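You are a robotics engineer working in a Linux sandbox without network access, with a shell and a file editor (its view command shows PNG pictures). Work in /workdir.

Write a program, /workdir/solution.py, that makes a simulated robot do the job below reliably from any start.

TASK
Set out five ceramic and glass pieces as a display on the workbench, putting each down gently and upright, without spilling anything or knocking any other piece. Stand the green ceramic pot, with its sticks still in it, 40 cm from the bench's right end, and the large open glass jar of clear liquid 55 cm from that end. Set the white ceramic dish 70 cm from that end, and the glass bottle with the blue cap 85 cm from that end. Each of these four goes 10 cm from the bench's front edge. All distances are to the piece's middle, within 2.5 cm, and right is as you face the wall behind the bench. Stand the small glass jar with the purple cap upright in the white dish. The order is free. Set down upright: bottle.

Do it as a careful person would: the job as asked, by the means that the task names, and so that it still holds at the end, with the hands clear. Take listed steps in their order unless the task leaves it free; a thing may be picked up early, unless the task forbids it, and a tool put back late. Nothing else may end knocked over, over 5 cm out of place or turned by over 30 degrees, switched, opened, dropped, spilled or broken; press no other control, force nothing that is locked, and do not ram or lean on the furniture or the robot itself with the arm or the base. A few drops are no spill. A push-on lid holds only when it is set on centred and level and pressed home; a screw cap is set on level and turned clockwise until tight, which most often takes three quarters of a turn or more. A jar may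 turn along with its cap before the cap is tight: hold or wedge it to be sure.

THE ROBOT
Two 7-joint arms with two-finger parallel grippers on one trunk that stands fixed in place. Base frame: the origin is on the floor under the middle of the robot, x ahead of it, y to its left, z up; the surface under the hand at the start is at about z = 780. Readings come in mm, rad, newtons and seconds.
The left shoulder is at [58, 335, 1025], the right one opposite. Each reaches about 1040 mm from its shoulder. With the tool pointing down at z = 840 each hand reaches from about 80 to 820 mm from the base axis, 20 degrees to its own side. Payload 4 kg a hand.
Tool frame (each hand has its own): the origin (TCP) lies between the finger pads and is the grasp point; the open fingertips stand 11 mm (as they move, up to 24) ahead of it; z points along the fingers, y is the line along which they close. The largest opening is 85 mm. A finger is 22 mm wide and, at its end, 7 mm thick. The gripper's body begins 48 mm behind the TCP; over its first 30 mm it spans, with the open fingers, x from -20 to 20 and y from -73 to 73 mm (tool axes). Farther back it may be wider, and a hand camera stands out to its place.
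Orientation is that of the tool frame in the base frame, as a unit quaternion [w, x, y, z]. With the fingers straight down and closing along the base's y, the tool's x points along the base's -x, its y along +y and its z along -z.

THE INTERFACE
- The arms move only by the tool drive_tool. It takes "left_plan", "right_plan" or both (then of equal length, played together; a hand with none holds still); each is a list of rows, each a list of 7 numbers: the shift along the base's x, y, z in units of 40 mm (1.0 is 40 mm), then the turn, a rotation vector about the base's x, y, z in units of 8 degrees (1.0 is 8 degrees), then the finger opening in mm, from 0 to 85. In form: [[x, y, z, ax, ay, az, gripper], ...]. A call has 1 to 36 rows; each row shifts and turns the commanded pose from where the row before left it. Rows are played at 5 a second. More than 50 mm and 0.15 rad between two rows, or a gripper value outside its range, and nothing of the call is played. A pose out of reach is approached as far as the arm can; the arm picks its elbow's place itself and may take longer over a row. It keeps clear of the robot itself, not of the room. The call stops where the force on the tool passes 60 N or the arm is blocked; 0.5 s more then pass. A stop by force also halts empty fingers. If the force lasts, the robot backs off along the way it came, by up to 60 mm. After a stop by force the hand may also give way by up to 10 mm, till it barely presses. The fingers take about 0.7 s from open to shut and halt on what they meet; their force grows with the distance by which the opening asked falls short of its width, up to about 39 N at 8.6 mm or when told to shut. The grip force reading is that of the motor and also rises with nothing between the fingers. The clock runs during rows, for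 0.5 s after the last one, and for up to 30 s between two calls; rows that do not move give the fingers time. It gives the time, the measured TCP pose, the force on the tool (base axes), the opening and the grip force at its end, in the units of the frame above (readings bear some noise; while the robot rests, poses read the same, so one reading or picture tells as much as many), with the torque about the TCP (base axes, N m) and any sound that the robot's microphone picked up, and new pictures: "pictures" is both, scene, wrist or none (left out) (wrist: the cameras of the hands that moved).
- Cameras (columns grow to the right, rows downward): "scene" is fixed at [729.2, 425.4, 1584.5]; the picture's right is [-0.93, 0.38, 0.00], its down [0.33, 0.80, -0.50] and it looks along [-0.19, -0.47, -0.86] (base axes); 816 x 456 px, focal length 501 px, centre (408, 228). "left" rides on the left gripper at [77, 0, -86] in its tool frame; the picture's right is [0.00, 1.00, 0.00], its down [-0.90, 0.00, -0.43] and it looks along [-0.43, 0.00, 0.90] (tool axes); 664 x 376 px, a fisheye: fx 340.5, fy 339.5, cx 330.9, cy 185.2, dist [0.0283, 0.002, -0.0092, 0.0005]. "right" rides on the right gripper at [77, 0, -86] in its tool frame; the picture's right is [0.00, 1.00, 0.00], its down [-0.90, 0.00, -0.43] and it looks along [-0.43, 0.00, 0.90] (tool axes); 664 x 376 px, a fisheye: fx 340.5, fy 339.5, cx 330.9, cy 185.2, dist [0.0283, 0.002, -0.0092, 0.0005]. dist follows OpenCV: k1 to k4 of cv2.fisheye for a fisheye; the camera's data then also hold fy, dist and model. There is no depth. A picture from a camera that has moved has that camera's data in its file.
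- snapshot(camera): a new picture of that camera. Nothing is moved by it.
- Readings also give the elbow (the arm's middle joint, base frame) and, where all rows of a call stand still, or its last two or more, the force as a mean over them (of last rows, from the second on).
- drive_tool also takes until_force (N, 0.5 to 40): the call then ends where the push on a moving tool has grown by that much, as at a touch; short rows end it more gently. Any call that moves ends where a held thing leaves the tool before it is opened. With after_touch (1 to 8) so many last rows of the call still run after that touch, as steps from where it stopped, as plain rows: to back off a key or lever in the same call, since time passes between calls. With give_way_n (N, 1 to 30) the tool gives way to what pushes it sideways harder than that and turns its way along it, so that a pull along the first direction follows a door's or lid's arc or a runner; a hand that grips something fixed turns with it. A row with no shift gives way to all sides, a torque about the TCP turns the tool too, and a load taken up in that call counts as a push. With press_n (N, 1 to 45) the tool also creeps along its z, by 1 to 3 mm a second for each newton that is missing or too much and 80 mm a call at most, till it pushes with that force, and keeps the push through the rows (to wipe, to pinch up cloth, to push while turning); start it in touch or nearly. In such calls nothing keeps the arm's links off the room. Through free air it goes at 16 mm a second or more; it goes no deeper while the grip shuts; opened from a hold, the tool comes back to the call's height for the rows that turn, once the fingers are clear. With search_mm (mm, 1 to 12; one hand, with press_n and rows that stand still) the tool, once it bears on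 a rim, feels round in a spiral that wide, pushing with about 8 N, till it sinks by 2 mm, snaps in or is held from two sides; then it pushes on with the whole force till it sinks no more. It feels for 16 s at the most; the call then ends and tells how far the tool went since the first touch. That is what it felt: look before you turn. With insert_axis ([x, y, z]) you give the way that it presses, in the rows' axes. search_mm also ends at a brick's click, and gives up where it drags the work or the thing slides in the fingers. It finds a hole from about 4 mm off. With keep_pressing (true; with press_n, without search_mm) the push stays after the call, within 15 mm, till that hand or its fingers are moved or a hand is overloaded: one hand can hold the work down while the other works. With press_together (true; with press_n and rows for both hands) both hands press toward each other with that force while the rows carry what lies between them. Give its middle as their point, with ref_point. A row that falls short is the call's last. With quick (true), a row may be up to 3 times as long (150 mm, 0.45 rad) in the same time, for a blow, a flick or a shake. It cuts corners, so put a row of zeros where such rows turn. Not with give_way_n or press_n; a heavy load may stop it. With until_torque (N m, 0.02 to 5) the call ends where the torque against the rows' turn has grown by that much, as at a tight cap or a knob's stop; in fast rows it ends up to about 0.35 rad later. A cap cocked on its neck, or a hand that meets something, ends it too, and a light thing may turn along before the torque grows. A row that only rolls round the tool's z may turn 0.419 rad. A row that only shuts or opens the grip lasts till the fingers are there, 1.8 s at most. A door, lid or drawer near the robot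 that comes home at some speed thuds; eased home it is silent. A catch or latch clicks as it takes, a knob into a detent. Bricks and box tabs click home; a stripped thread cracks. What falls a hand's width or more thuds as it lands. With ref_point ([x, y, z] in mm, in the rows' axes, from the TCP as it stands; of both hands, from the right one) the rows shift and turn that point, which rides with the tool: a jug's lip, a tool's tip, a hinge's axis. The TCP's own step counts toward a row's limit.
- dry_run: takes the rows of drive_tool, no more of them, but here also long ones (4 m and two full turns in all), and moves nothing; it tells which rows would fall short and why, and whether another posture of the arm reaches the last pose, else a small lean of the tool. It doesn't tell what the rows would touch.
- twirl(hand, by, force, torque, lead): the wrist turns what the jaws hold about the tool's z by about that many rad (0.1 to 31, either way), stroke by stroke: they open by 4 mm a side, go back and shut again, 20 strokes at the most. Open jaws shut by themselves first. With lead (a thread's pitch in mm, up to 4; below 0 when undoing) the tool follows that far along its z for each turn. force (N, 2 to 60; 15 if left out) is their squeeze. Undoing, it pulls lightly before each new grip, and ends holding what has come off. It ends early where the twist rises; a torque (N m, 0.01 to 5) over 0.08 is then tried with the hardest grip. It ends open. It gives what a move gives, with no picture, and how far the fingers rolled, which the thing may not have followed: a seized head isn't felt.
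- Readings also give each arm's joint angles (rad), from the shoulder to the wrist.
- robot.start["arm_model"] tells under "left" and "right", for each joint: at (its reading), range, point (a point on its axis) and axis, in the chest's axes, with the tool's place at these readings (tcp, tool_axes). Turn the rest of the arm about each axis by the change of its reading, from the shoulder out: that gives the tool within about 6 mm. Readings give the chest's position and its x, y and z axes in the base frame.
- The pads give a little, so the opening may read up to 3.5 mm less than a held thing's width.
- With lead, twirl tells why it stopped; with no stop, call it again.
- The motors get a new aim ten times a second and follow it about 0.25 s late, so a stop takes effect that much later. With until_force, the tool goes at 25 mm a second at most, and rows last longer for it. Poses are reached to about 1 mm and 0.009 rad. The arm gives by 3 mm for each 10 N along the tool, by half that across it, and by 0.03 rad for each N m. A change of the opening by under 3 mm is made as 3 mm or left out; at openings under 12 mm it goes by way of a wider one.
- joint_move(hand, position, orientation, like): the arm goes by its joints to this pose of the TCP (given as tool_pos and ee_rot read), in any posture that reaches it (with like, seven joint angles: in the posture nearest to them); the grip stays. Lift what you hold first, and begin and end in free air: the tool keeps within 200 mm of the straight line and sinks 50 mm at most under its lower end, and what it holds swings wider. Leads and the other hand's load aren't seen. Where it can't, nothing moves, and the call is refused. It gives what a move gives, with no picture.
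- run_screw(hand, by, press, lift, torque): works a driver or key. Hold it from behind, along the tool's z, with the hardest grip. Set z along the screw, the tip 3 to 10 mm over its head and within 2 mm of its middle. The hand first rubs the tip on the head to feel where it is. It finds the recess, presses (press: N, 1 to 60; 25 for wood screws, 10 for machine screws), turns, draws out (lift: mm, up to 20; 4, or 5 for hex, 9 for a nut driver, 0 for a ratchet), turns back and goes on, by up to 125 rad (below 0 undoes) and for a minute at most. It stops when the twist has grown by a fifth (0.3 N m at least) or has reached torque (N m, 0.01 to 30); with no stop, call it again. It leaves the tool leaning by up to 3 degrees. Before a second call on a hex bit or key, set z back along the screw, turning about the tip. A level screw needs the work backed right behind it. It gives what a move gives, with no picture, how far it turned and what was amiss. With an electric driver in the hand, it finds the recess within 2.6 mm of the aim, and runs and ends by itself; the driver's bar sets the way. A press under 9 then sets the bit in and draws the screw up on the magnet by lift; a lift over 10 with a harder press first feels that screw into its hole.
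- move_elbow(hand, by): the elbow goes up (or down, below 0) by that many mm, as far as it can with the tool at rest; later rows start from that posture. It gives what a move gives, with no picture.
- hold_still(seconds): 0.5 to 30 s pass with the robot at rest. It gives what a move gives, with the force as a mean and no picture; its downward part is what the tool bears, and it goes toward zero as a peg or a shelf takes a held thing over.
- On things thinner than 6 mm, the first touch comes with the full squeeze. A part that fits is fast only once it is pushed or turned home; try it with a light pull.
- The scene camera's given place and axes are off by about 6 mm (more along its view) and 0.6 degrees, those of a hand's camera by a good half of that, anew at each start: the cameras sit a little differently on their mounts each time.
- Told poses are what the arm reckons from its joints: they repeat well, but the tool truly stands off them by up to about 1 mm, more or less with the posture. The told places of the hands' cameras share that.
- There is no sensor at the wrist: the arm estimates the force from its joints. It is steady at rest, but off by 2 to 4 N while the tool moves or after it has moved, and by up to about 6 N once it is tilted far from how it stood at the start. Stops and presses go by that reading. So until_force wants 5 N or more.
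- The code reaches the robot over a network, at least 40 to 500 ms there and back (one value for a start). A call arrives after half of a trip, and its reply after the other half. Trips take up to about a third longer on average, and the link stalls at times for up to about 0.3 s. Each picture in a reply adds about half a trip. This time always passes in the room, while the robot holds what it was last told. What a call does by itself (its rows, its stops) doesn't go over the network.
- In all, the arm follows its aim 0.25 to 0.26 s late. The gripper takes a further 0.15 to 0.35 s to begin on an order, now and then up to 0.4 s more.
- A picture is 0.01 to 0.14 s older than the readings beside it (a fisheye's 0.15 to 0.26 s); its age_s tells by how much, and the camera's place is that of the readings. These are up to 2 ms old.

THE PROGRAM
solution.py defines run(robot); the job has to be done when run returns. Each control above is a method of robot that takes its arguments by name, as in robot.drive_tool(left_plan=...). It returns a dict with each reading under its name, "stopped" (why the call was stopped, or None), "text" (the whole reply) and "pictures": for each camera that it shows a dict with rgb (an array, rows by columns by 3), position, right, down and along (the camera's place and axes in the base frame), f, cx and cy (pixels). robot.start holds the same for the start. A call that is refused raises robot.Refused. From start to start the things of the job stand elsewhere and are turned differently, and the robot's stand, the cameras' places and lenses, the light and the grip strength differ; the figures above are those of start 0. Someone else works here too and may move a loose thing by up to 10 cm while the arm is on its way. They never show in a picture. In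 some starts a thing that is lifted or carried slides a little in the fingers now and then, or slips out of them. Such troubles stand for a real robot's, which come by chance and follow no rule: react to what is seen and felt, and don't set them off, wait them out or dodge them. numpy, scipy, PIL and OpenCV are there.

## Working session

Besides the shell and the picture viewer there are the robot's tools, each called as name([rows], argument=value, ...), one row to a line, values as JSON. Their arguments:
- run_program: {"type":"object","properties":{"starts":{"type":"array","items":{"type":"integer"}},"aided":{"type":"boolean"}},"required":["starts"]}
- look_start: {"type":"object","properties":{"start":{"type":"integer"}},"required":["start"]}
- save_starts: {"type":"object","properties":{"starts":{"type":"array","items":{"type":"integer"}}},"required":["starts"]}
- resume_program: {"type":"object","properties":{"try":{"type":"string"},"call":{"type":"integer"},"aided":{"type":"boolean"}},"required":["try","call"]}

Start 0 reads:
time_s: 0.0
left_tool_pos: [490.8, 233.5, 1061.7]
left_ee_rot: [0.0, 0.001, 1.0, 0.0]
left_ft_force: [0.0, 0.0, 0.0]
left_moment: [0.0, 0.0, 0.0]
left_grip_width: 85.1
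left_finger_force: 0.2
left_joint angles: [-0.428, 0.511, -1.068, 1.398, 0.445, 1.489, 2.522]
left_elbow: [239.9, 421.2, 1394.0]
right_tool_pos: [500.1, -212.1, 1024.8]
right_ee_rot: [-0.001, 0.0, 1.0, 0.0]
right_ft_force: [0.0, 0.0, 0.0]
right_moment: [0.0, 0.0, 0.0]
right_grip_width: 85.1
right_finger_force: 0.0
right_joint angles: [-0.339, 0.553, -1.0, 1.442, 0.466, 1.398, 2.468]
right_elbow: [262.0, -410.1, 1386.0]
chest position: [-0.0, -0.1, 1024.8]
chest axes: [[1.0, 0.0, 0.0], [0.0, 1.0, 0.0], [0.0, 0.0, 1.0]]
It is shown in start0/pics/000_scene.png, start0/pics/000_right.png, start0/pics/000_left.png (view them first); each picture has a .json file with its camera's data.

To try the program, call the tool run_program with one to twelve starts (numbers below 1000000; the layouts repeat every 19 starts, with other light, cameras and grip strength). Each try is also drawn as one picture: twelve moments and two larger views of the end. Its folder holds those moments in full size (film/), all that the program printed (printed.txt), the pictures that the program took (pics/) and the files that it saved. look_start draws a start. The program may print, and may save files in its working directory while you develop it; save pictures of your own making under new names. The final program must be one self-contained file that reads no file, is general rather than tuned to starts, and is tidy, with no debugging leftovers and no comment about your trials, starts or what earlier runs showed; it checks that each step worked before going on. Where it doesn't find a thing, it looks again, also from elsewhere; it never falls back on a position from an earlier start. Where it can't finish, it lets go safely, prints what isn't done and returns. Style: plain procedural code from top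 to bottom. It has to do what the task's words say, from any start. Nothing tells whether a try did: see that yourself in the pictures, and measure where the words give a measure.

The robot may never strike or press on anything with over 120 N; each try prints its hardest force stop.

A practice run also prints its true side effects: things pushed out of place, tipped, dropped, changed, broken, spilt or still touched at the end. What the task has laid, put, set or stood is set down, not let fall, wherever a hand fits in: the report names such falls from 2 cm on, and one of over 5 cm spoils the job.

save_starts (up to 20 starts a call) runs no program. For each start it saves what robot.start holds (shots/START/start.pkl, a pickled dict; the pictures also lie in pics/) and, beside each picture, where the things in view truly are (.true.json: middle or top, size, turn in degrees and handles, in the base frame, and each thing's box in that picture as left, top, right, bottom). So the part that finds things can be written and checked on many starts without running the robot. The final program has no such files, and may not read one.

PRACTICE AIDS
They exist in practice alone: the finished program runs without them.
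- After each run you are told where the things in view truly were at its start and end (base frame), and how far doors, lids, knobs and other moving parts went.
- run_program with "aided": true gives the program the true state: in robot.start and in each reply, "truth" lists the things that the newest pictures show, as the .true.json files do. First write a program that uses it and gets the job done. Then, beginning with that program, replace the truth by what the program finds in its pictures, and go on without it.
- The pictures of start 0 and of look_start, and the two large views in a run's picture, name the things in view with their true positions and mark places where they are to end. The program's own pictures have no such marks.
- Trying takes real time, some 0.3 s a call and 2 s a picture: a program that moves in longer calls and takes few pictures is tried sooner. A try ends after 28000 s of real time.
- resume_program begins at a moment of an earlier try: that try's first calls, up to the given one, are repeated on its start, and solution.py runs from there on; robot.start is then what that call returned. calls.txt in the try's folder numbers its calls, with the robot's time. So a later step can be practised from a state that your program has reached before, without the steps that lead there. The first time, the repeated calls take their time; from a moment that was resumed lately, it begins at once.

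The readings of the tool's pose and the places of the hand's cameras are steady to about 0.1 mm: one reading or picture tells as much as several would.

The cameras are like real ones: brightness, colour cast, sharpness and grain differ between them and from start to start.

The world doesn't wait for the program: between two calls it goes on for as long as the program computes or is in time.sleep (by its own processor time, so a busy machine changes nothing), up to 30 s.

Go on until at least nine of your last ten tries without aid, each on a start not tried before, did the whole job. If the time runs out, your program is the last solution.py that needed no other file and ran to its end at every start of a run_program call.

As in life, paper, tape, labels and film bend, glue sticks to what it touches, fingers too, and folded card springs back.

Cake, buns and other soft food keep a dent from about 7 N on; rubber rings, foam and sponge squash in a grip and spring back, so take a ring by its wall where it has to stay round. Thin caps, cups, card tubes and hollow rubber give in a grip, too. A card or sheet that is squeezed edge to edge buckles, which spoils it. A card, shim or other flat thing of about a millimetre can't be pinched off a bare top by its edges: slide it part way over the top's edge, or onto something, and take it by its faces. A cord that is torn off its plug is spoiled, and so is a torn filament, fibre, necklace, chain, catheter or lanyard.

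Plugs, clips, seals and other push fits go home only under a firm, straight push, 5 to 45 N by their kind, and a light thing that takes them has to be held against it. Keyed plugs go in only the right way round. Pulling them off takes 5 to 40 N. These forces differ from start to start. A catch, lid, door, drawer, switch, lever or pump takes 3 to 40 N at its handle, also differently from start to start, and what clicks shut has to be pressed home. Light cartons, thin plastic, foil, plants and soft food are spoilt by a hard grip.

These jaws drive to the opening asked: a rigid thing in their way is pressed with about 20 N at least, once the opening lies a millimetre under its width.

```bash
cd /workdir && ls -laR . | head -50 && cat start0/pics/*.json | head -150; nproc; free -g; python3 -c "import cv2, scipy, numpy, sys; print(cv2.__version__, scipy.__version__, numpy.__version__, sys.version)"; pip list 2>/dev/null
```

```text
.:
total 16
drwxr-xr-x  4 agent agent 4096 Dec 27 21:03 .
drwxr-xr-x 22 root  root  4096 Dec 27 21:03 ..
drwxr-xr-x  2 agent agent 4096 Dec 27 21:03 pics
drwxr-xr-x  3 agent agent 4096 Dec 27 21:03 start0

./pics:
total 8
drwxr-xr-x 2 agent agent 4096 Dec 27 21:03 .
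drwxr-xr-x 4 agent agent 4096 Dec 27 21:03 ..

./start0:
total 12
drwxr-xr-x 3 agent agent 4096 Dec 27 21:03 .
drwxr-xr-x 4 agent agent 4096 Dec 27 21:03 ..
drwxr-xr-x 2 agent agent 4096 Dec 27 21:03 pics

./start0/pics:
total 1196
drwxr-xr-x 2 agent agent   4096 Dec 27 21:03 .
drwxr-xr-x 3 agent agent   4096 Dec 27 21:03 ..
-rw-r--r-- 1 agent agent    270 Jan  1  1970 000_left.json
-rw-r--r-- 1 agent agent 310053 Jan  1  1970 000_left.png
-rw-r--r-- 1 agent agent    268 Jan  1  1970 000_right.json
-rw-r--r-- 1 agent agent 308632 Jan  1  1970 000_right.png
-rw-r--r-- 1 agent agent    196 Jan  1  1970 000_scene.json
-rw-r--r-- 1 agent agent 580445 Jan  1  1970 000_scene.png
{"position": [415.3, 233.3, 1148.6], "right": [0.0011, 1.0, -0.0002], "down": [0.9035, -0.0008, 0.4287], "along": [0.4287, -0.0006, -0.9035], "f": 340.5, "cx": 330.9, "cy": 185.2, "fy": 339.5, "dist": [0.0283, 0.002, -0.0092, 0.0005], "model": "fisheye", "age_s": 0.206}{"position": [423.1, -212.0, 1111.6], "right": [0.0005, 1.0, 0.0007], "down": [0.9035, -0.0007, 0.4286], "along": [0.4286, 0.0004, -0.9035], "f": 340.5, "cx": 330.9, "cy": 185.2, "fy": 339.5, "dist": [0.0283, 0.002, -0.0092, 0.0005], "model": "fisheye", "age_s": 0.21}{"position": [729.2, 425.4, 1584.5], "right": [-0.9261, 0.3772, 0.0], "down": [0.3258, 0.7998, -0.5042], "along": [-0.1902, -0.4669, -0.8636], "f": 501.0, "cx": 408.0, "cy": 228.0, "age_s": 0.124}2
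               total        used        free      shared  buff/cache   available
Mem:               3           0           3           0           0           3
Swap:              0           0           0
4.12.0 1.16.1 2.3.5 3.13.15 (main, Aug  5 2026, 12:25:43) [GCC 15.3.0]
```

View /workdir/start0/pics/000_scene.png

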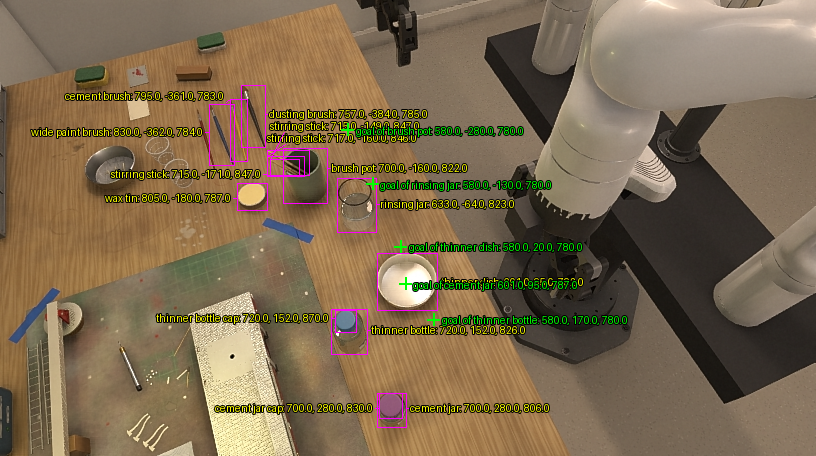

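View /workdir/start0/pics/000_right.png

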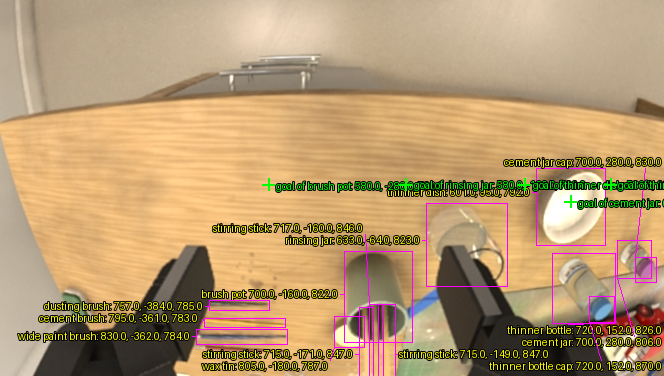

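View /workdir/start0/pics/000_left.png

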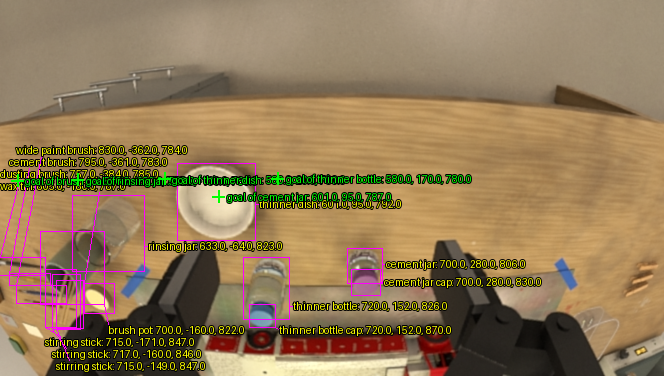

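save_starts(starts=[0,1,2,3,4,5,6,7,8,9,10,11,12,13,14,15,16,17,18])

```text
shots/0: start.pkl, pics/000_scene.true.json, pics/000_right.true.json, pics/000_left.true.json
shots/1: start.pkl, pics/000_scene.true.json, pics/000_right.true.json, pics/000_left.true.json
shots/2: start.pkl, pics/000_scene.true.json, pics/000_right.true.json, pics/000_left.true.json
shots/3: start.pkl, pics/000_scene.true.json, pics/000_right.true.json, pics/000_left.true.json
shots/4: start.pkl, pics/000_scene.true.json, pics/000_right.true.json, pics/000_left.true.json
shots/5: start.pkl, pics/000_scene.true.json, pics/000_right.true.json, pics/000_left.true.json
shots/6: start.pkl, pics/000_scene.true.json, pics/000_right.true.json, pics/000_left.true.json
shots/7: start.pkl, pics/000_scene.true.json, pics/000_right.true.json, pics/000_left.true.json
shots/8: start.pkl, pics/000_scene.true.json, pics/000_right.true.json, pics/000_left.true.json
shots/9: start.pkl, pics/000_scene.true.json, pics/000_right.true.json, pics/000_left.true.json
shots/10: start.pkl, pics/000_scene.true.json, pics/000_right.true.json, pics/000_left.true.json
shots/11: start.pkl, pics/000_scene.true.json, pics/000_right.true.json, pics/000_left.true.json
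shots/12: start.pkl, pics/000_scene.true.json, pics/000_right.true.json, pics/000_left.true.json
shots/13: start.pkl, pics/000_scene.true.json, pics/000_right.true.json, pics/000_left.true.json
shots/14: start.pkl, pics/000_scene.true.json, pics/000_right.true.json, pics/000_left.true.json
shots/15: start.pkl, pics/000_scene.true.json, pics/000_right.true.json, pics/000_left.true.json
shots/16: start.pkl, pics/000_scene.true.json, pics/000_right.true.json, pics/000_left.true.json
shots/17: start.pkl, pics/000_scene.true.json, pics/000_right.true.json, pics/000_left.true.json
shots/18: start.pkl, pics/000_scene.true.json, pics/000_right.true.json, pics/000_left.true.json
```

```bash
cd /workdir && ls -R shots/0 && cat shots/0/pics/000_scene.true.json; echo; python3 -c "
import pickle
d=pickle.load(open('shots/0/start.pkl','rb'))
for k,v in d.items():
    if k=='pictures':
        for c,p in v.items():
            print(c,{a:(b if a!='rgb' else b.shape) for a,b in p.items()})
    else: print(k,repr(v))
"
```

```text
shots/0:
pics
start.pkl

shots/0/pics:
000_left.json
000_left.png
000_left.true.json
000_right.json
000_right.png
000_right.true.json
000_scene.json
000_scene.png
000_scene.true.json
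{"time_s": 0.0, "things": [{"name": "brush pot", "centre": [700.0, -160.0, 822.0], "size": [66.0, 66.0, 85.0], "yaw": -90.0, "tilt": 0, "foot_top_z": [780.0, 865.0], "box": [283, 148, 327, 203]}, {"name": "workbench", "top": [610.0, 270.0, 780.0], "size": [1700.0, 240.0], "yaw": -90.0}, {"name": "rinsing jar", "centre": [633.0, -64.0, 823.0], "size": [64.0, 64.0, 86.0], "yaw": -132.0, "tilt": 0, "foot_top_z": [780.0, 866.0], "box": [337, 178, 376, 232]}, {"name": "thinner dish", "centre": [601.0, 95.0, 792.0], "size": [100.0, 98.0, 25.0], "yaw": -10.0, "tilt": 0, "foot_top_z": [780.0, 805.0], "box": [377, 253, 437, 310]}, {"name": "thinner bottle", "centre": [720.0, 152.0, 826.0], "size": [48.0, 48.0, 93.0], "yaw": -80.0, "tilt": 0, "foot_top_z": [780.0, 873.0], "box": [331, 309, 367, 354]}, {"name": "cement jar", "centre": [700.0, 280.0, 806.0], "size": [42.0, 42.0, 53.0], "yaw": -90.0, "tilt": 0, "foot_top_z": [780.0, 833.0], "box": [377, 393, 406, 427]}, {"name": "stirring stick", "centre": [715.0, -171.0, 847.0], "size": [6.0, 2.0, 135.0], "yaw": -94.0, "tilt": 29, "foot_top_z": [788.0, 907.0], "box": [267, 150, 309, 175]}, {"name": "stirring stick", "centre": [717.0, -160.0, 846.0], "size": [6.0, 2.0, 135.0], "yaw": -90.0, "tilt": 31, "foot_top_z": [788.0, 905.0], "box": [267, 156, 304, 176]}, {"name": "stirring stick", "centre": [715.0, -149.0, 847.0], "size": [6.0, 2.0, 135.0], "yaw": -86.0, "tilt": 29, "foot_top_z": [788.0, 907.0], "box": [270, 159, 299, 176]}, {"name": "thinner bottle cap", "centre": [720.0, 152.0, 870.0], "size": [30.0, 30.0, 12.0], "yaw": -80.0, "tilt": 0, "foot_top_z": [864.0, 876.0], "box": [335, 310, 356, 332]}, {"name": "cement jar cap", "centre": [700.0, 280.0, 830.0], "size": [33.0, 33.0, 12.0], "yaw": -90.0, "tilt": 0, "foot_top_z": [824.0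, 836.0], "box": [379, 393, 402, 418]}, {"name": "wax tin", "centre": [805.0, -180.0, 787.0], "size": [52.0, 52.0, 15.0], "yaw": -90.0, "tilt": 0, "foot_top_z": [780.0, 795.0], "box": [237, 183, 267, 210]}, {"name": "dusting brush", "centre": [757.0, -384.0, 785.0], "size": [179.0, 18.0, 15.0], "yaw": -89.0, "tilt": 2, "foot_top_z": [774.0, 796.0], "box": [241, 85, 265, 147]}, {"name": "cement brush", "centre": [795.0, -361.0, 783.0], "size": [172.0, 7.0, 6.0], "yaw": -92.0, "tilt": 1, "foot_top_z": [778.0, 787.0], "box": [230, 99, 247, 161]}, {"name": "wide paint brush", "centre": [830.0, -362.0, 784.0], "size": [174.0, 9.0, 8.0], "yaw": -86.0, "tilt": 1, "foot_top_z": [778.0, 790.0], "box": [209, 104, 234, 165]}]}
stopped None
text 'time_s: 0.0\nleft_tool_pos: [490.8, 233.5, 1061.7]\nleft_ee_rot: [0.0, 0.001, 1.0, 0.0]\nleft_ft_force: [0.0, 0.0, 0.0]\nleft_moment: [0.0, 0.0, 0.0]\nleft_grip_width: 85.1\nleft_finger_force: 0.2\nleft_joint angles: [-0.428, 0.511, -1.068, 1.398, 0.445, 1.489, 2.522]\nleft_elbow: [239.9, 421.2, 1394.0]\nright_tool_pos: [500.1, -212.1, 1024.8]\nright_ee_rot: [-0.001, 0.0, 1.0, 0.0]\nright_ft_force: [0.0, 0.0, 0.0]\nright_moment: [0.0, 0.0, 0.0]\nright_grip_width: 85.1\nright_finger_force: 0.0\nright_joint angles: [-0.339, 0.553, -1.0, 1.442, 0.466, 1.398, 2.468]\nright_elbow: [262.0, -410.1, 1386.0]\nchest position: [-0.0, -0.1, 1024.8]\nchest axes: [[1.0, 0.0, 0.0], [0.0, 1.0, 0.0], [0.0, 0.0, 1.0]]'
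time_s 0.0
left_tool_pos [490.8, 233.5, 1061.7]
left_ee_rot [0.0, 0.001, 1.0, 0.0]
left_ft_force [0.0, 0.0, 0.0]
left_moment [0.0, 0.0, 0.0]
left_grip_width 85.1
left_finger_force 0.2
left_joint angles [-0.428, 0.511, -1.068, 1.398, 0.445, 1.489, 2.522]
left_elbow [239.9, 421.2, 1394.0]
right_tool_pos [500.1, -212.1, 1024.8]
right_ee_rot [-0.001, 0.0, 1.0, 0.0]
right_ft_force [0.0, 0.0, 0.0]
right_moment [0.0, 0.0, 0.0]
right_grip_width 85.1
right_finger_force 0.0
right_joint angles [-0.339, 0.553, -1.0, 1.442, 0.466, 1.398, 2.468]
right_elbow [262.0, -410.1, 1386.0]
chest position [-0.0, -0.1, 1024.8]
chest axes [[1.0, 0.0, 0.0], [0.0, 1.0, 0.0], [0.0, 0.0, 1.0]]
scene {'position': array([ 729.2,  425.4, 1584.5]), 'right': array([-0.9261,  0.3772,  0.    ]), 'down': array([ 0.3258,  0.7998, -0.5042]), 'along': array([-0.1902, -0.4669, -0.8636]), 'f': 501.0, 'cx': 408.0, 'cy': 228.0, 'age_s': 0.124, 'rgb': (456, 816, 3)}
right {'position': array([ 423.1, -212. , 1111.6]), 'right': array([5.e-04, 1.e+00, 7.e-04]), 'down': array([ 9.035e-01, -7.000e-04,  4.286e-01]), 'along': array([ 4.286e-01,  4.000e-04, -9.035e-01]), 'f': 340.5, 'cx': 330.9, 'cy': 185.2, 'fy': 339.5, 'dist': array([ 0.0283,  0.002 , -0.0092,  0.0005]), 'model': 'fisheye', 'age_s': 0.21, 'rgb': (376, 664, 3)}
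left {'position': array([ 415.3,  233.3, 1148.6]), 'right': array([ 1.1e-03,  1.0e+00, -2.0e-04]), 'down': array([ 9.035e-01, -8.000e-04,  4.287e-01]), 'along': array([ 4.287e-01, -6.000e-04, -9.035e-01]), 'f': 340.5, 'cx': 330.9, 'cy': 185.2, 'fy': 339.5, 'dist': array([ 0.0283,  0.002 , -0.0092,  0.0005]), 'model': 'fisheye', 'age_s': 0.206, 'rgb': (376, 664, 3)}
arm_model {'left': {'at': [-0.42708, 0.51173, -1.06867, 1.39818, 0.44454, 1.48859, 2.52183], 'range': [[-3.05433, 3.05433], [-2.19911, 2.19911], [-3.05433, 3.05433], [0.03491, 2.53073], [-3.05433, 3.05433], [-2.04204, 2.04204], [-3.05433, 3.05433]], 'point': [[60.0, 330.0, -128.4], [57.8, 334.9, 0.0], [148.9, 383.4, 183.4], [239.5, 421.2, 369.6], [405.3, 295.5, 355.2], [491.0, 233.9, 346.4], [490.8, 233.7, 179.0]], 'axis': [[0.0, 0.0, -1.0], [-0.4142, 0.9102, 0.0], [0.4457, 0.2028, 0.8719], [0.4963, 0.7546, -0.4292], [0.8105, -0.58, -0.0824], [0.5819, 0.8133, -0.0008], [-0.0007, -0.0005, -1.0]], 'slides': [False, False, False, False, False, False, False], 'tcp': [490.7, 233.6, 36.9], 'tool_axes': [[-1.0, 0.0013, 0.0007], [0.0013, 1.0, -0.0005], [-0.0007, -0.0005, -1.0]]}, 'right': {'at': [-0.33877, 0.55362, -1.00077, 1.44199, 0.4653, 1.39836, 2.46824], 'range': [[-3.05433, 3.05433], [-2.19911, 2.19911], [-3.05433, 3.05433], [0.03491, 2.53073], [-3.05433, 3.05433], [-2.04204, 2.04204], [-3.05433, 3.05433]], 'point': [[60.0, -330.0, -128.4], [58.2, -335.1, 0.0], [160.4, -377.8, 179.0], [261.6, -409.8, 360.7], [419.0, -277.1, 327.7], [500.5, -212.0, 309.4], [500.2, -211.8, 142.0]], 'axis': [[0.0, 0.0, 1.0], [0.3323, 0.9432, 0.0], [-0.4959, 0.1747, -0.8506], [-0.4961, 0.7469, 0.4427], [-0.7705, -0.6138, 0.1721], [-0.623, 0.7822, 0.0008], [0.001, -0.0003, 1.0]], 'slides': [False, False, False, False, False, False,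 False], 'tcp': [500.1, -211.8, -0.1], 'tool_axes': [[-1.0, 0.0008, 0.001], [0.0008, 1.0, 0.0003], [-0.001, 0.0003, -1.0]]}}
```

```bash
cd /workdir && cat > show.py <<'EOF'
import json,pickle,sys,numpy as np
for s in range(int(sys.argv[1]),int(sys.argv[2])):
    d=pickle.load(open(f'shots/{s}/start.pkl','rb'))
    T={}
    for c in ['scene','left','right']:
        for t in json.load(open(f'shots/{s}/pics/000_{c}.true.json'))['things']:
            k=t['name']
            if k=='stirring stick': k+=str(t['centre'])
            T[k]=t
    print('==',s,'L',d['left_tool_pos'],d['left_ee_rot'],'R',d['right_tool_pos'],d['right_ee_rot'],'cam',d['scene']['position'],d['scene']['along'],d['scene']['f'], d['chest position'])
    for k,t in sorted(T.items()):
        if 'brush' in k and 'pot' not in k: continue
        if 'cap' in k: continue
        print('   ',t['name'],t.get('centre',t.get('top')),t['size'],t['yaw'],t.get('tilt'),t.get('foot_top_z'))
EOF
python3 show.py 0 19
python3 - <<'EOF'
import cv2,numpy as np
for k in range(0,19,6):
    ims=[cv2.imread(f'/workdir/shots/{s}/pics/000_scene.png') for s in range(k,min(k+6,19))]
    while len(ims)<6: ims.append(np.zeros_like(ims[0]))
    cv2.imwrite(f'/tmp/m{k}.png',np.vstack([np.hstack(ims[i:i+2]) for i in (0,2,4)]))
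EOF
```

```text
Traceback (most recent call last):
  File "/workdir/show.py", line 10, in <module>
    print('==',s,'L',d['left_tool_pos'],d['left_ee_rot'],'R',d['right_tool_pos'],d['right_ee_rot'],'cam',d['scene']['position'],d['scene']['along'],d['scene']['f'], d['chest position'])
                                                                                                         ~^^^^^^^^^
KeyError: 'scene'
```

View /tmp/m0.png

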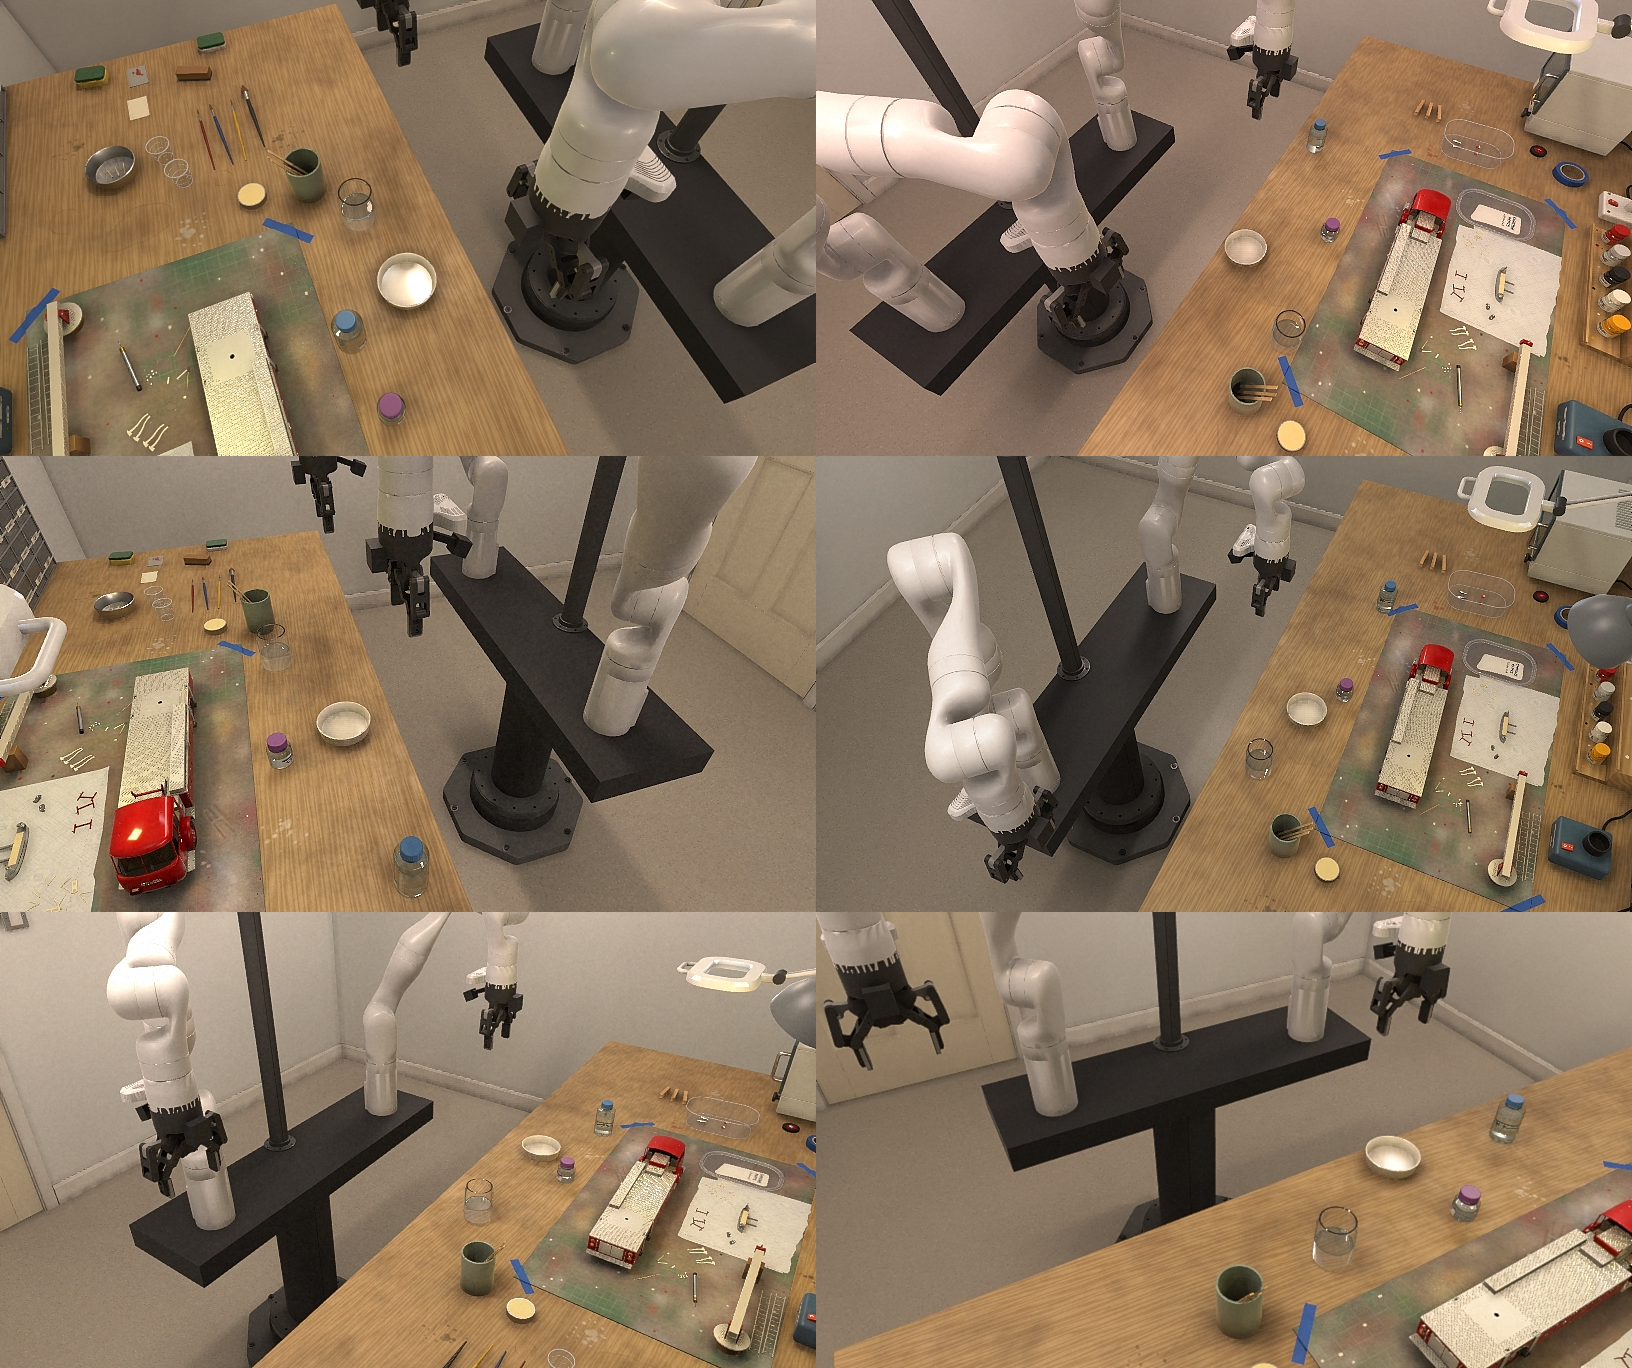

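```bash
cd /workdir && sed -i "s/d\['scene'\]/d['pictures']['scene']/g" show.py && python3 show.py 0 19
```

```text
== 0 L [490.8, 233.5, 1061.7] [0.0, 0.001, 1.0, 0.0] R [500.1, -212.1, 1024.8] [-0.001, 0.0, 1.0, 0.0] cam [ 729.2  425.4 1584.5] [-0.1902 -0.4669 -0.8636] 501.0 [-0.0, -0.1, 1024.8]
    brush pot [700.0, -160.0, 822.0] [66.0, 66.0, 85.0] -90.0 0 [780.0, 865.0]
    cement jar [700.0, 280.0, 806.0] [42.0, 42.0, 53.0] -90.0 0 [780.0, 833.0]
    rinsing jar [633.0, -64.0, 823.0] [64.0, 64.0, 86.0] -132.0 0 [780.0, 866.0]
    stirring stick [715.0, -149.0, 847.0] [6.0, 2.0, 135.0] -86.0 29 [788.0, 907.0]
    stirring stick [715.0, -171.0, 847.0] [6.0, 2.0, 135.0] -94.0 29 [788.0, 907.0]
    stirring stick [717.0, -160.0, 846.0] [6.0, 2.0, 135.0] -90.0 31 [788.0, 905.0]
    thinner bottle [720.0, 152.0, 826.0] [48.0, 48.0, 93.0] -80.0 0 [780.0, 873.0]
    thinner dish [601.0, 95.0, 792.0] [100.0, 98.0, 25.0] -10.0 0 [780.0, 805.0]
    wax tin [805.0, -180.0, 787.0] [52.0, 52.0, 15.0] -90.0 0 [780.0, 795.0]
    workbench [610.0, 270.0, 780.0] [1700.0, 240.0] -90.0 None None
== 1 L [514.7, 358.2, 1039.5] [0.0, -0.001, 1.0, 0.0] R [503.8, -204.7, 1053.3] [0.0, 0.0, 1.0, 0.0] cam [ 811.5 -363.4 1632.1] [-0.2927  0.5025 -0.8135] 416.6 [0.1, -0.0, 1024.7]
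    brush pot [750.0, -160.0, 822.0] [66.0, 66.0, 85.0] -90.0 0 [780.0, 865.0]
    cement jar [750.0, 280.0, 806.0] [42.0, 42.0, 53.0] -90.0 0 [780.0, 833.0]Traceback (most recent call last):
  File "/workdir/show.py", line 14, in <module>
    print('   ',t['name'],t.get('centre',t.get('top')),t['size'],t['yaw'],t.get('tilt'),t.get('foot_top_z'))
                                                       ~^^^^^^^^
KeyError: 'size'
```

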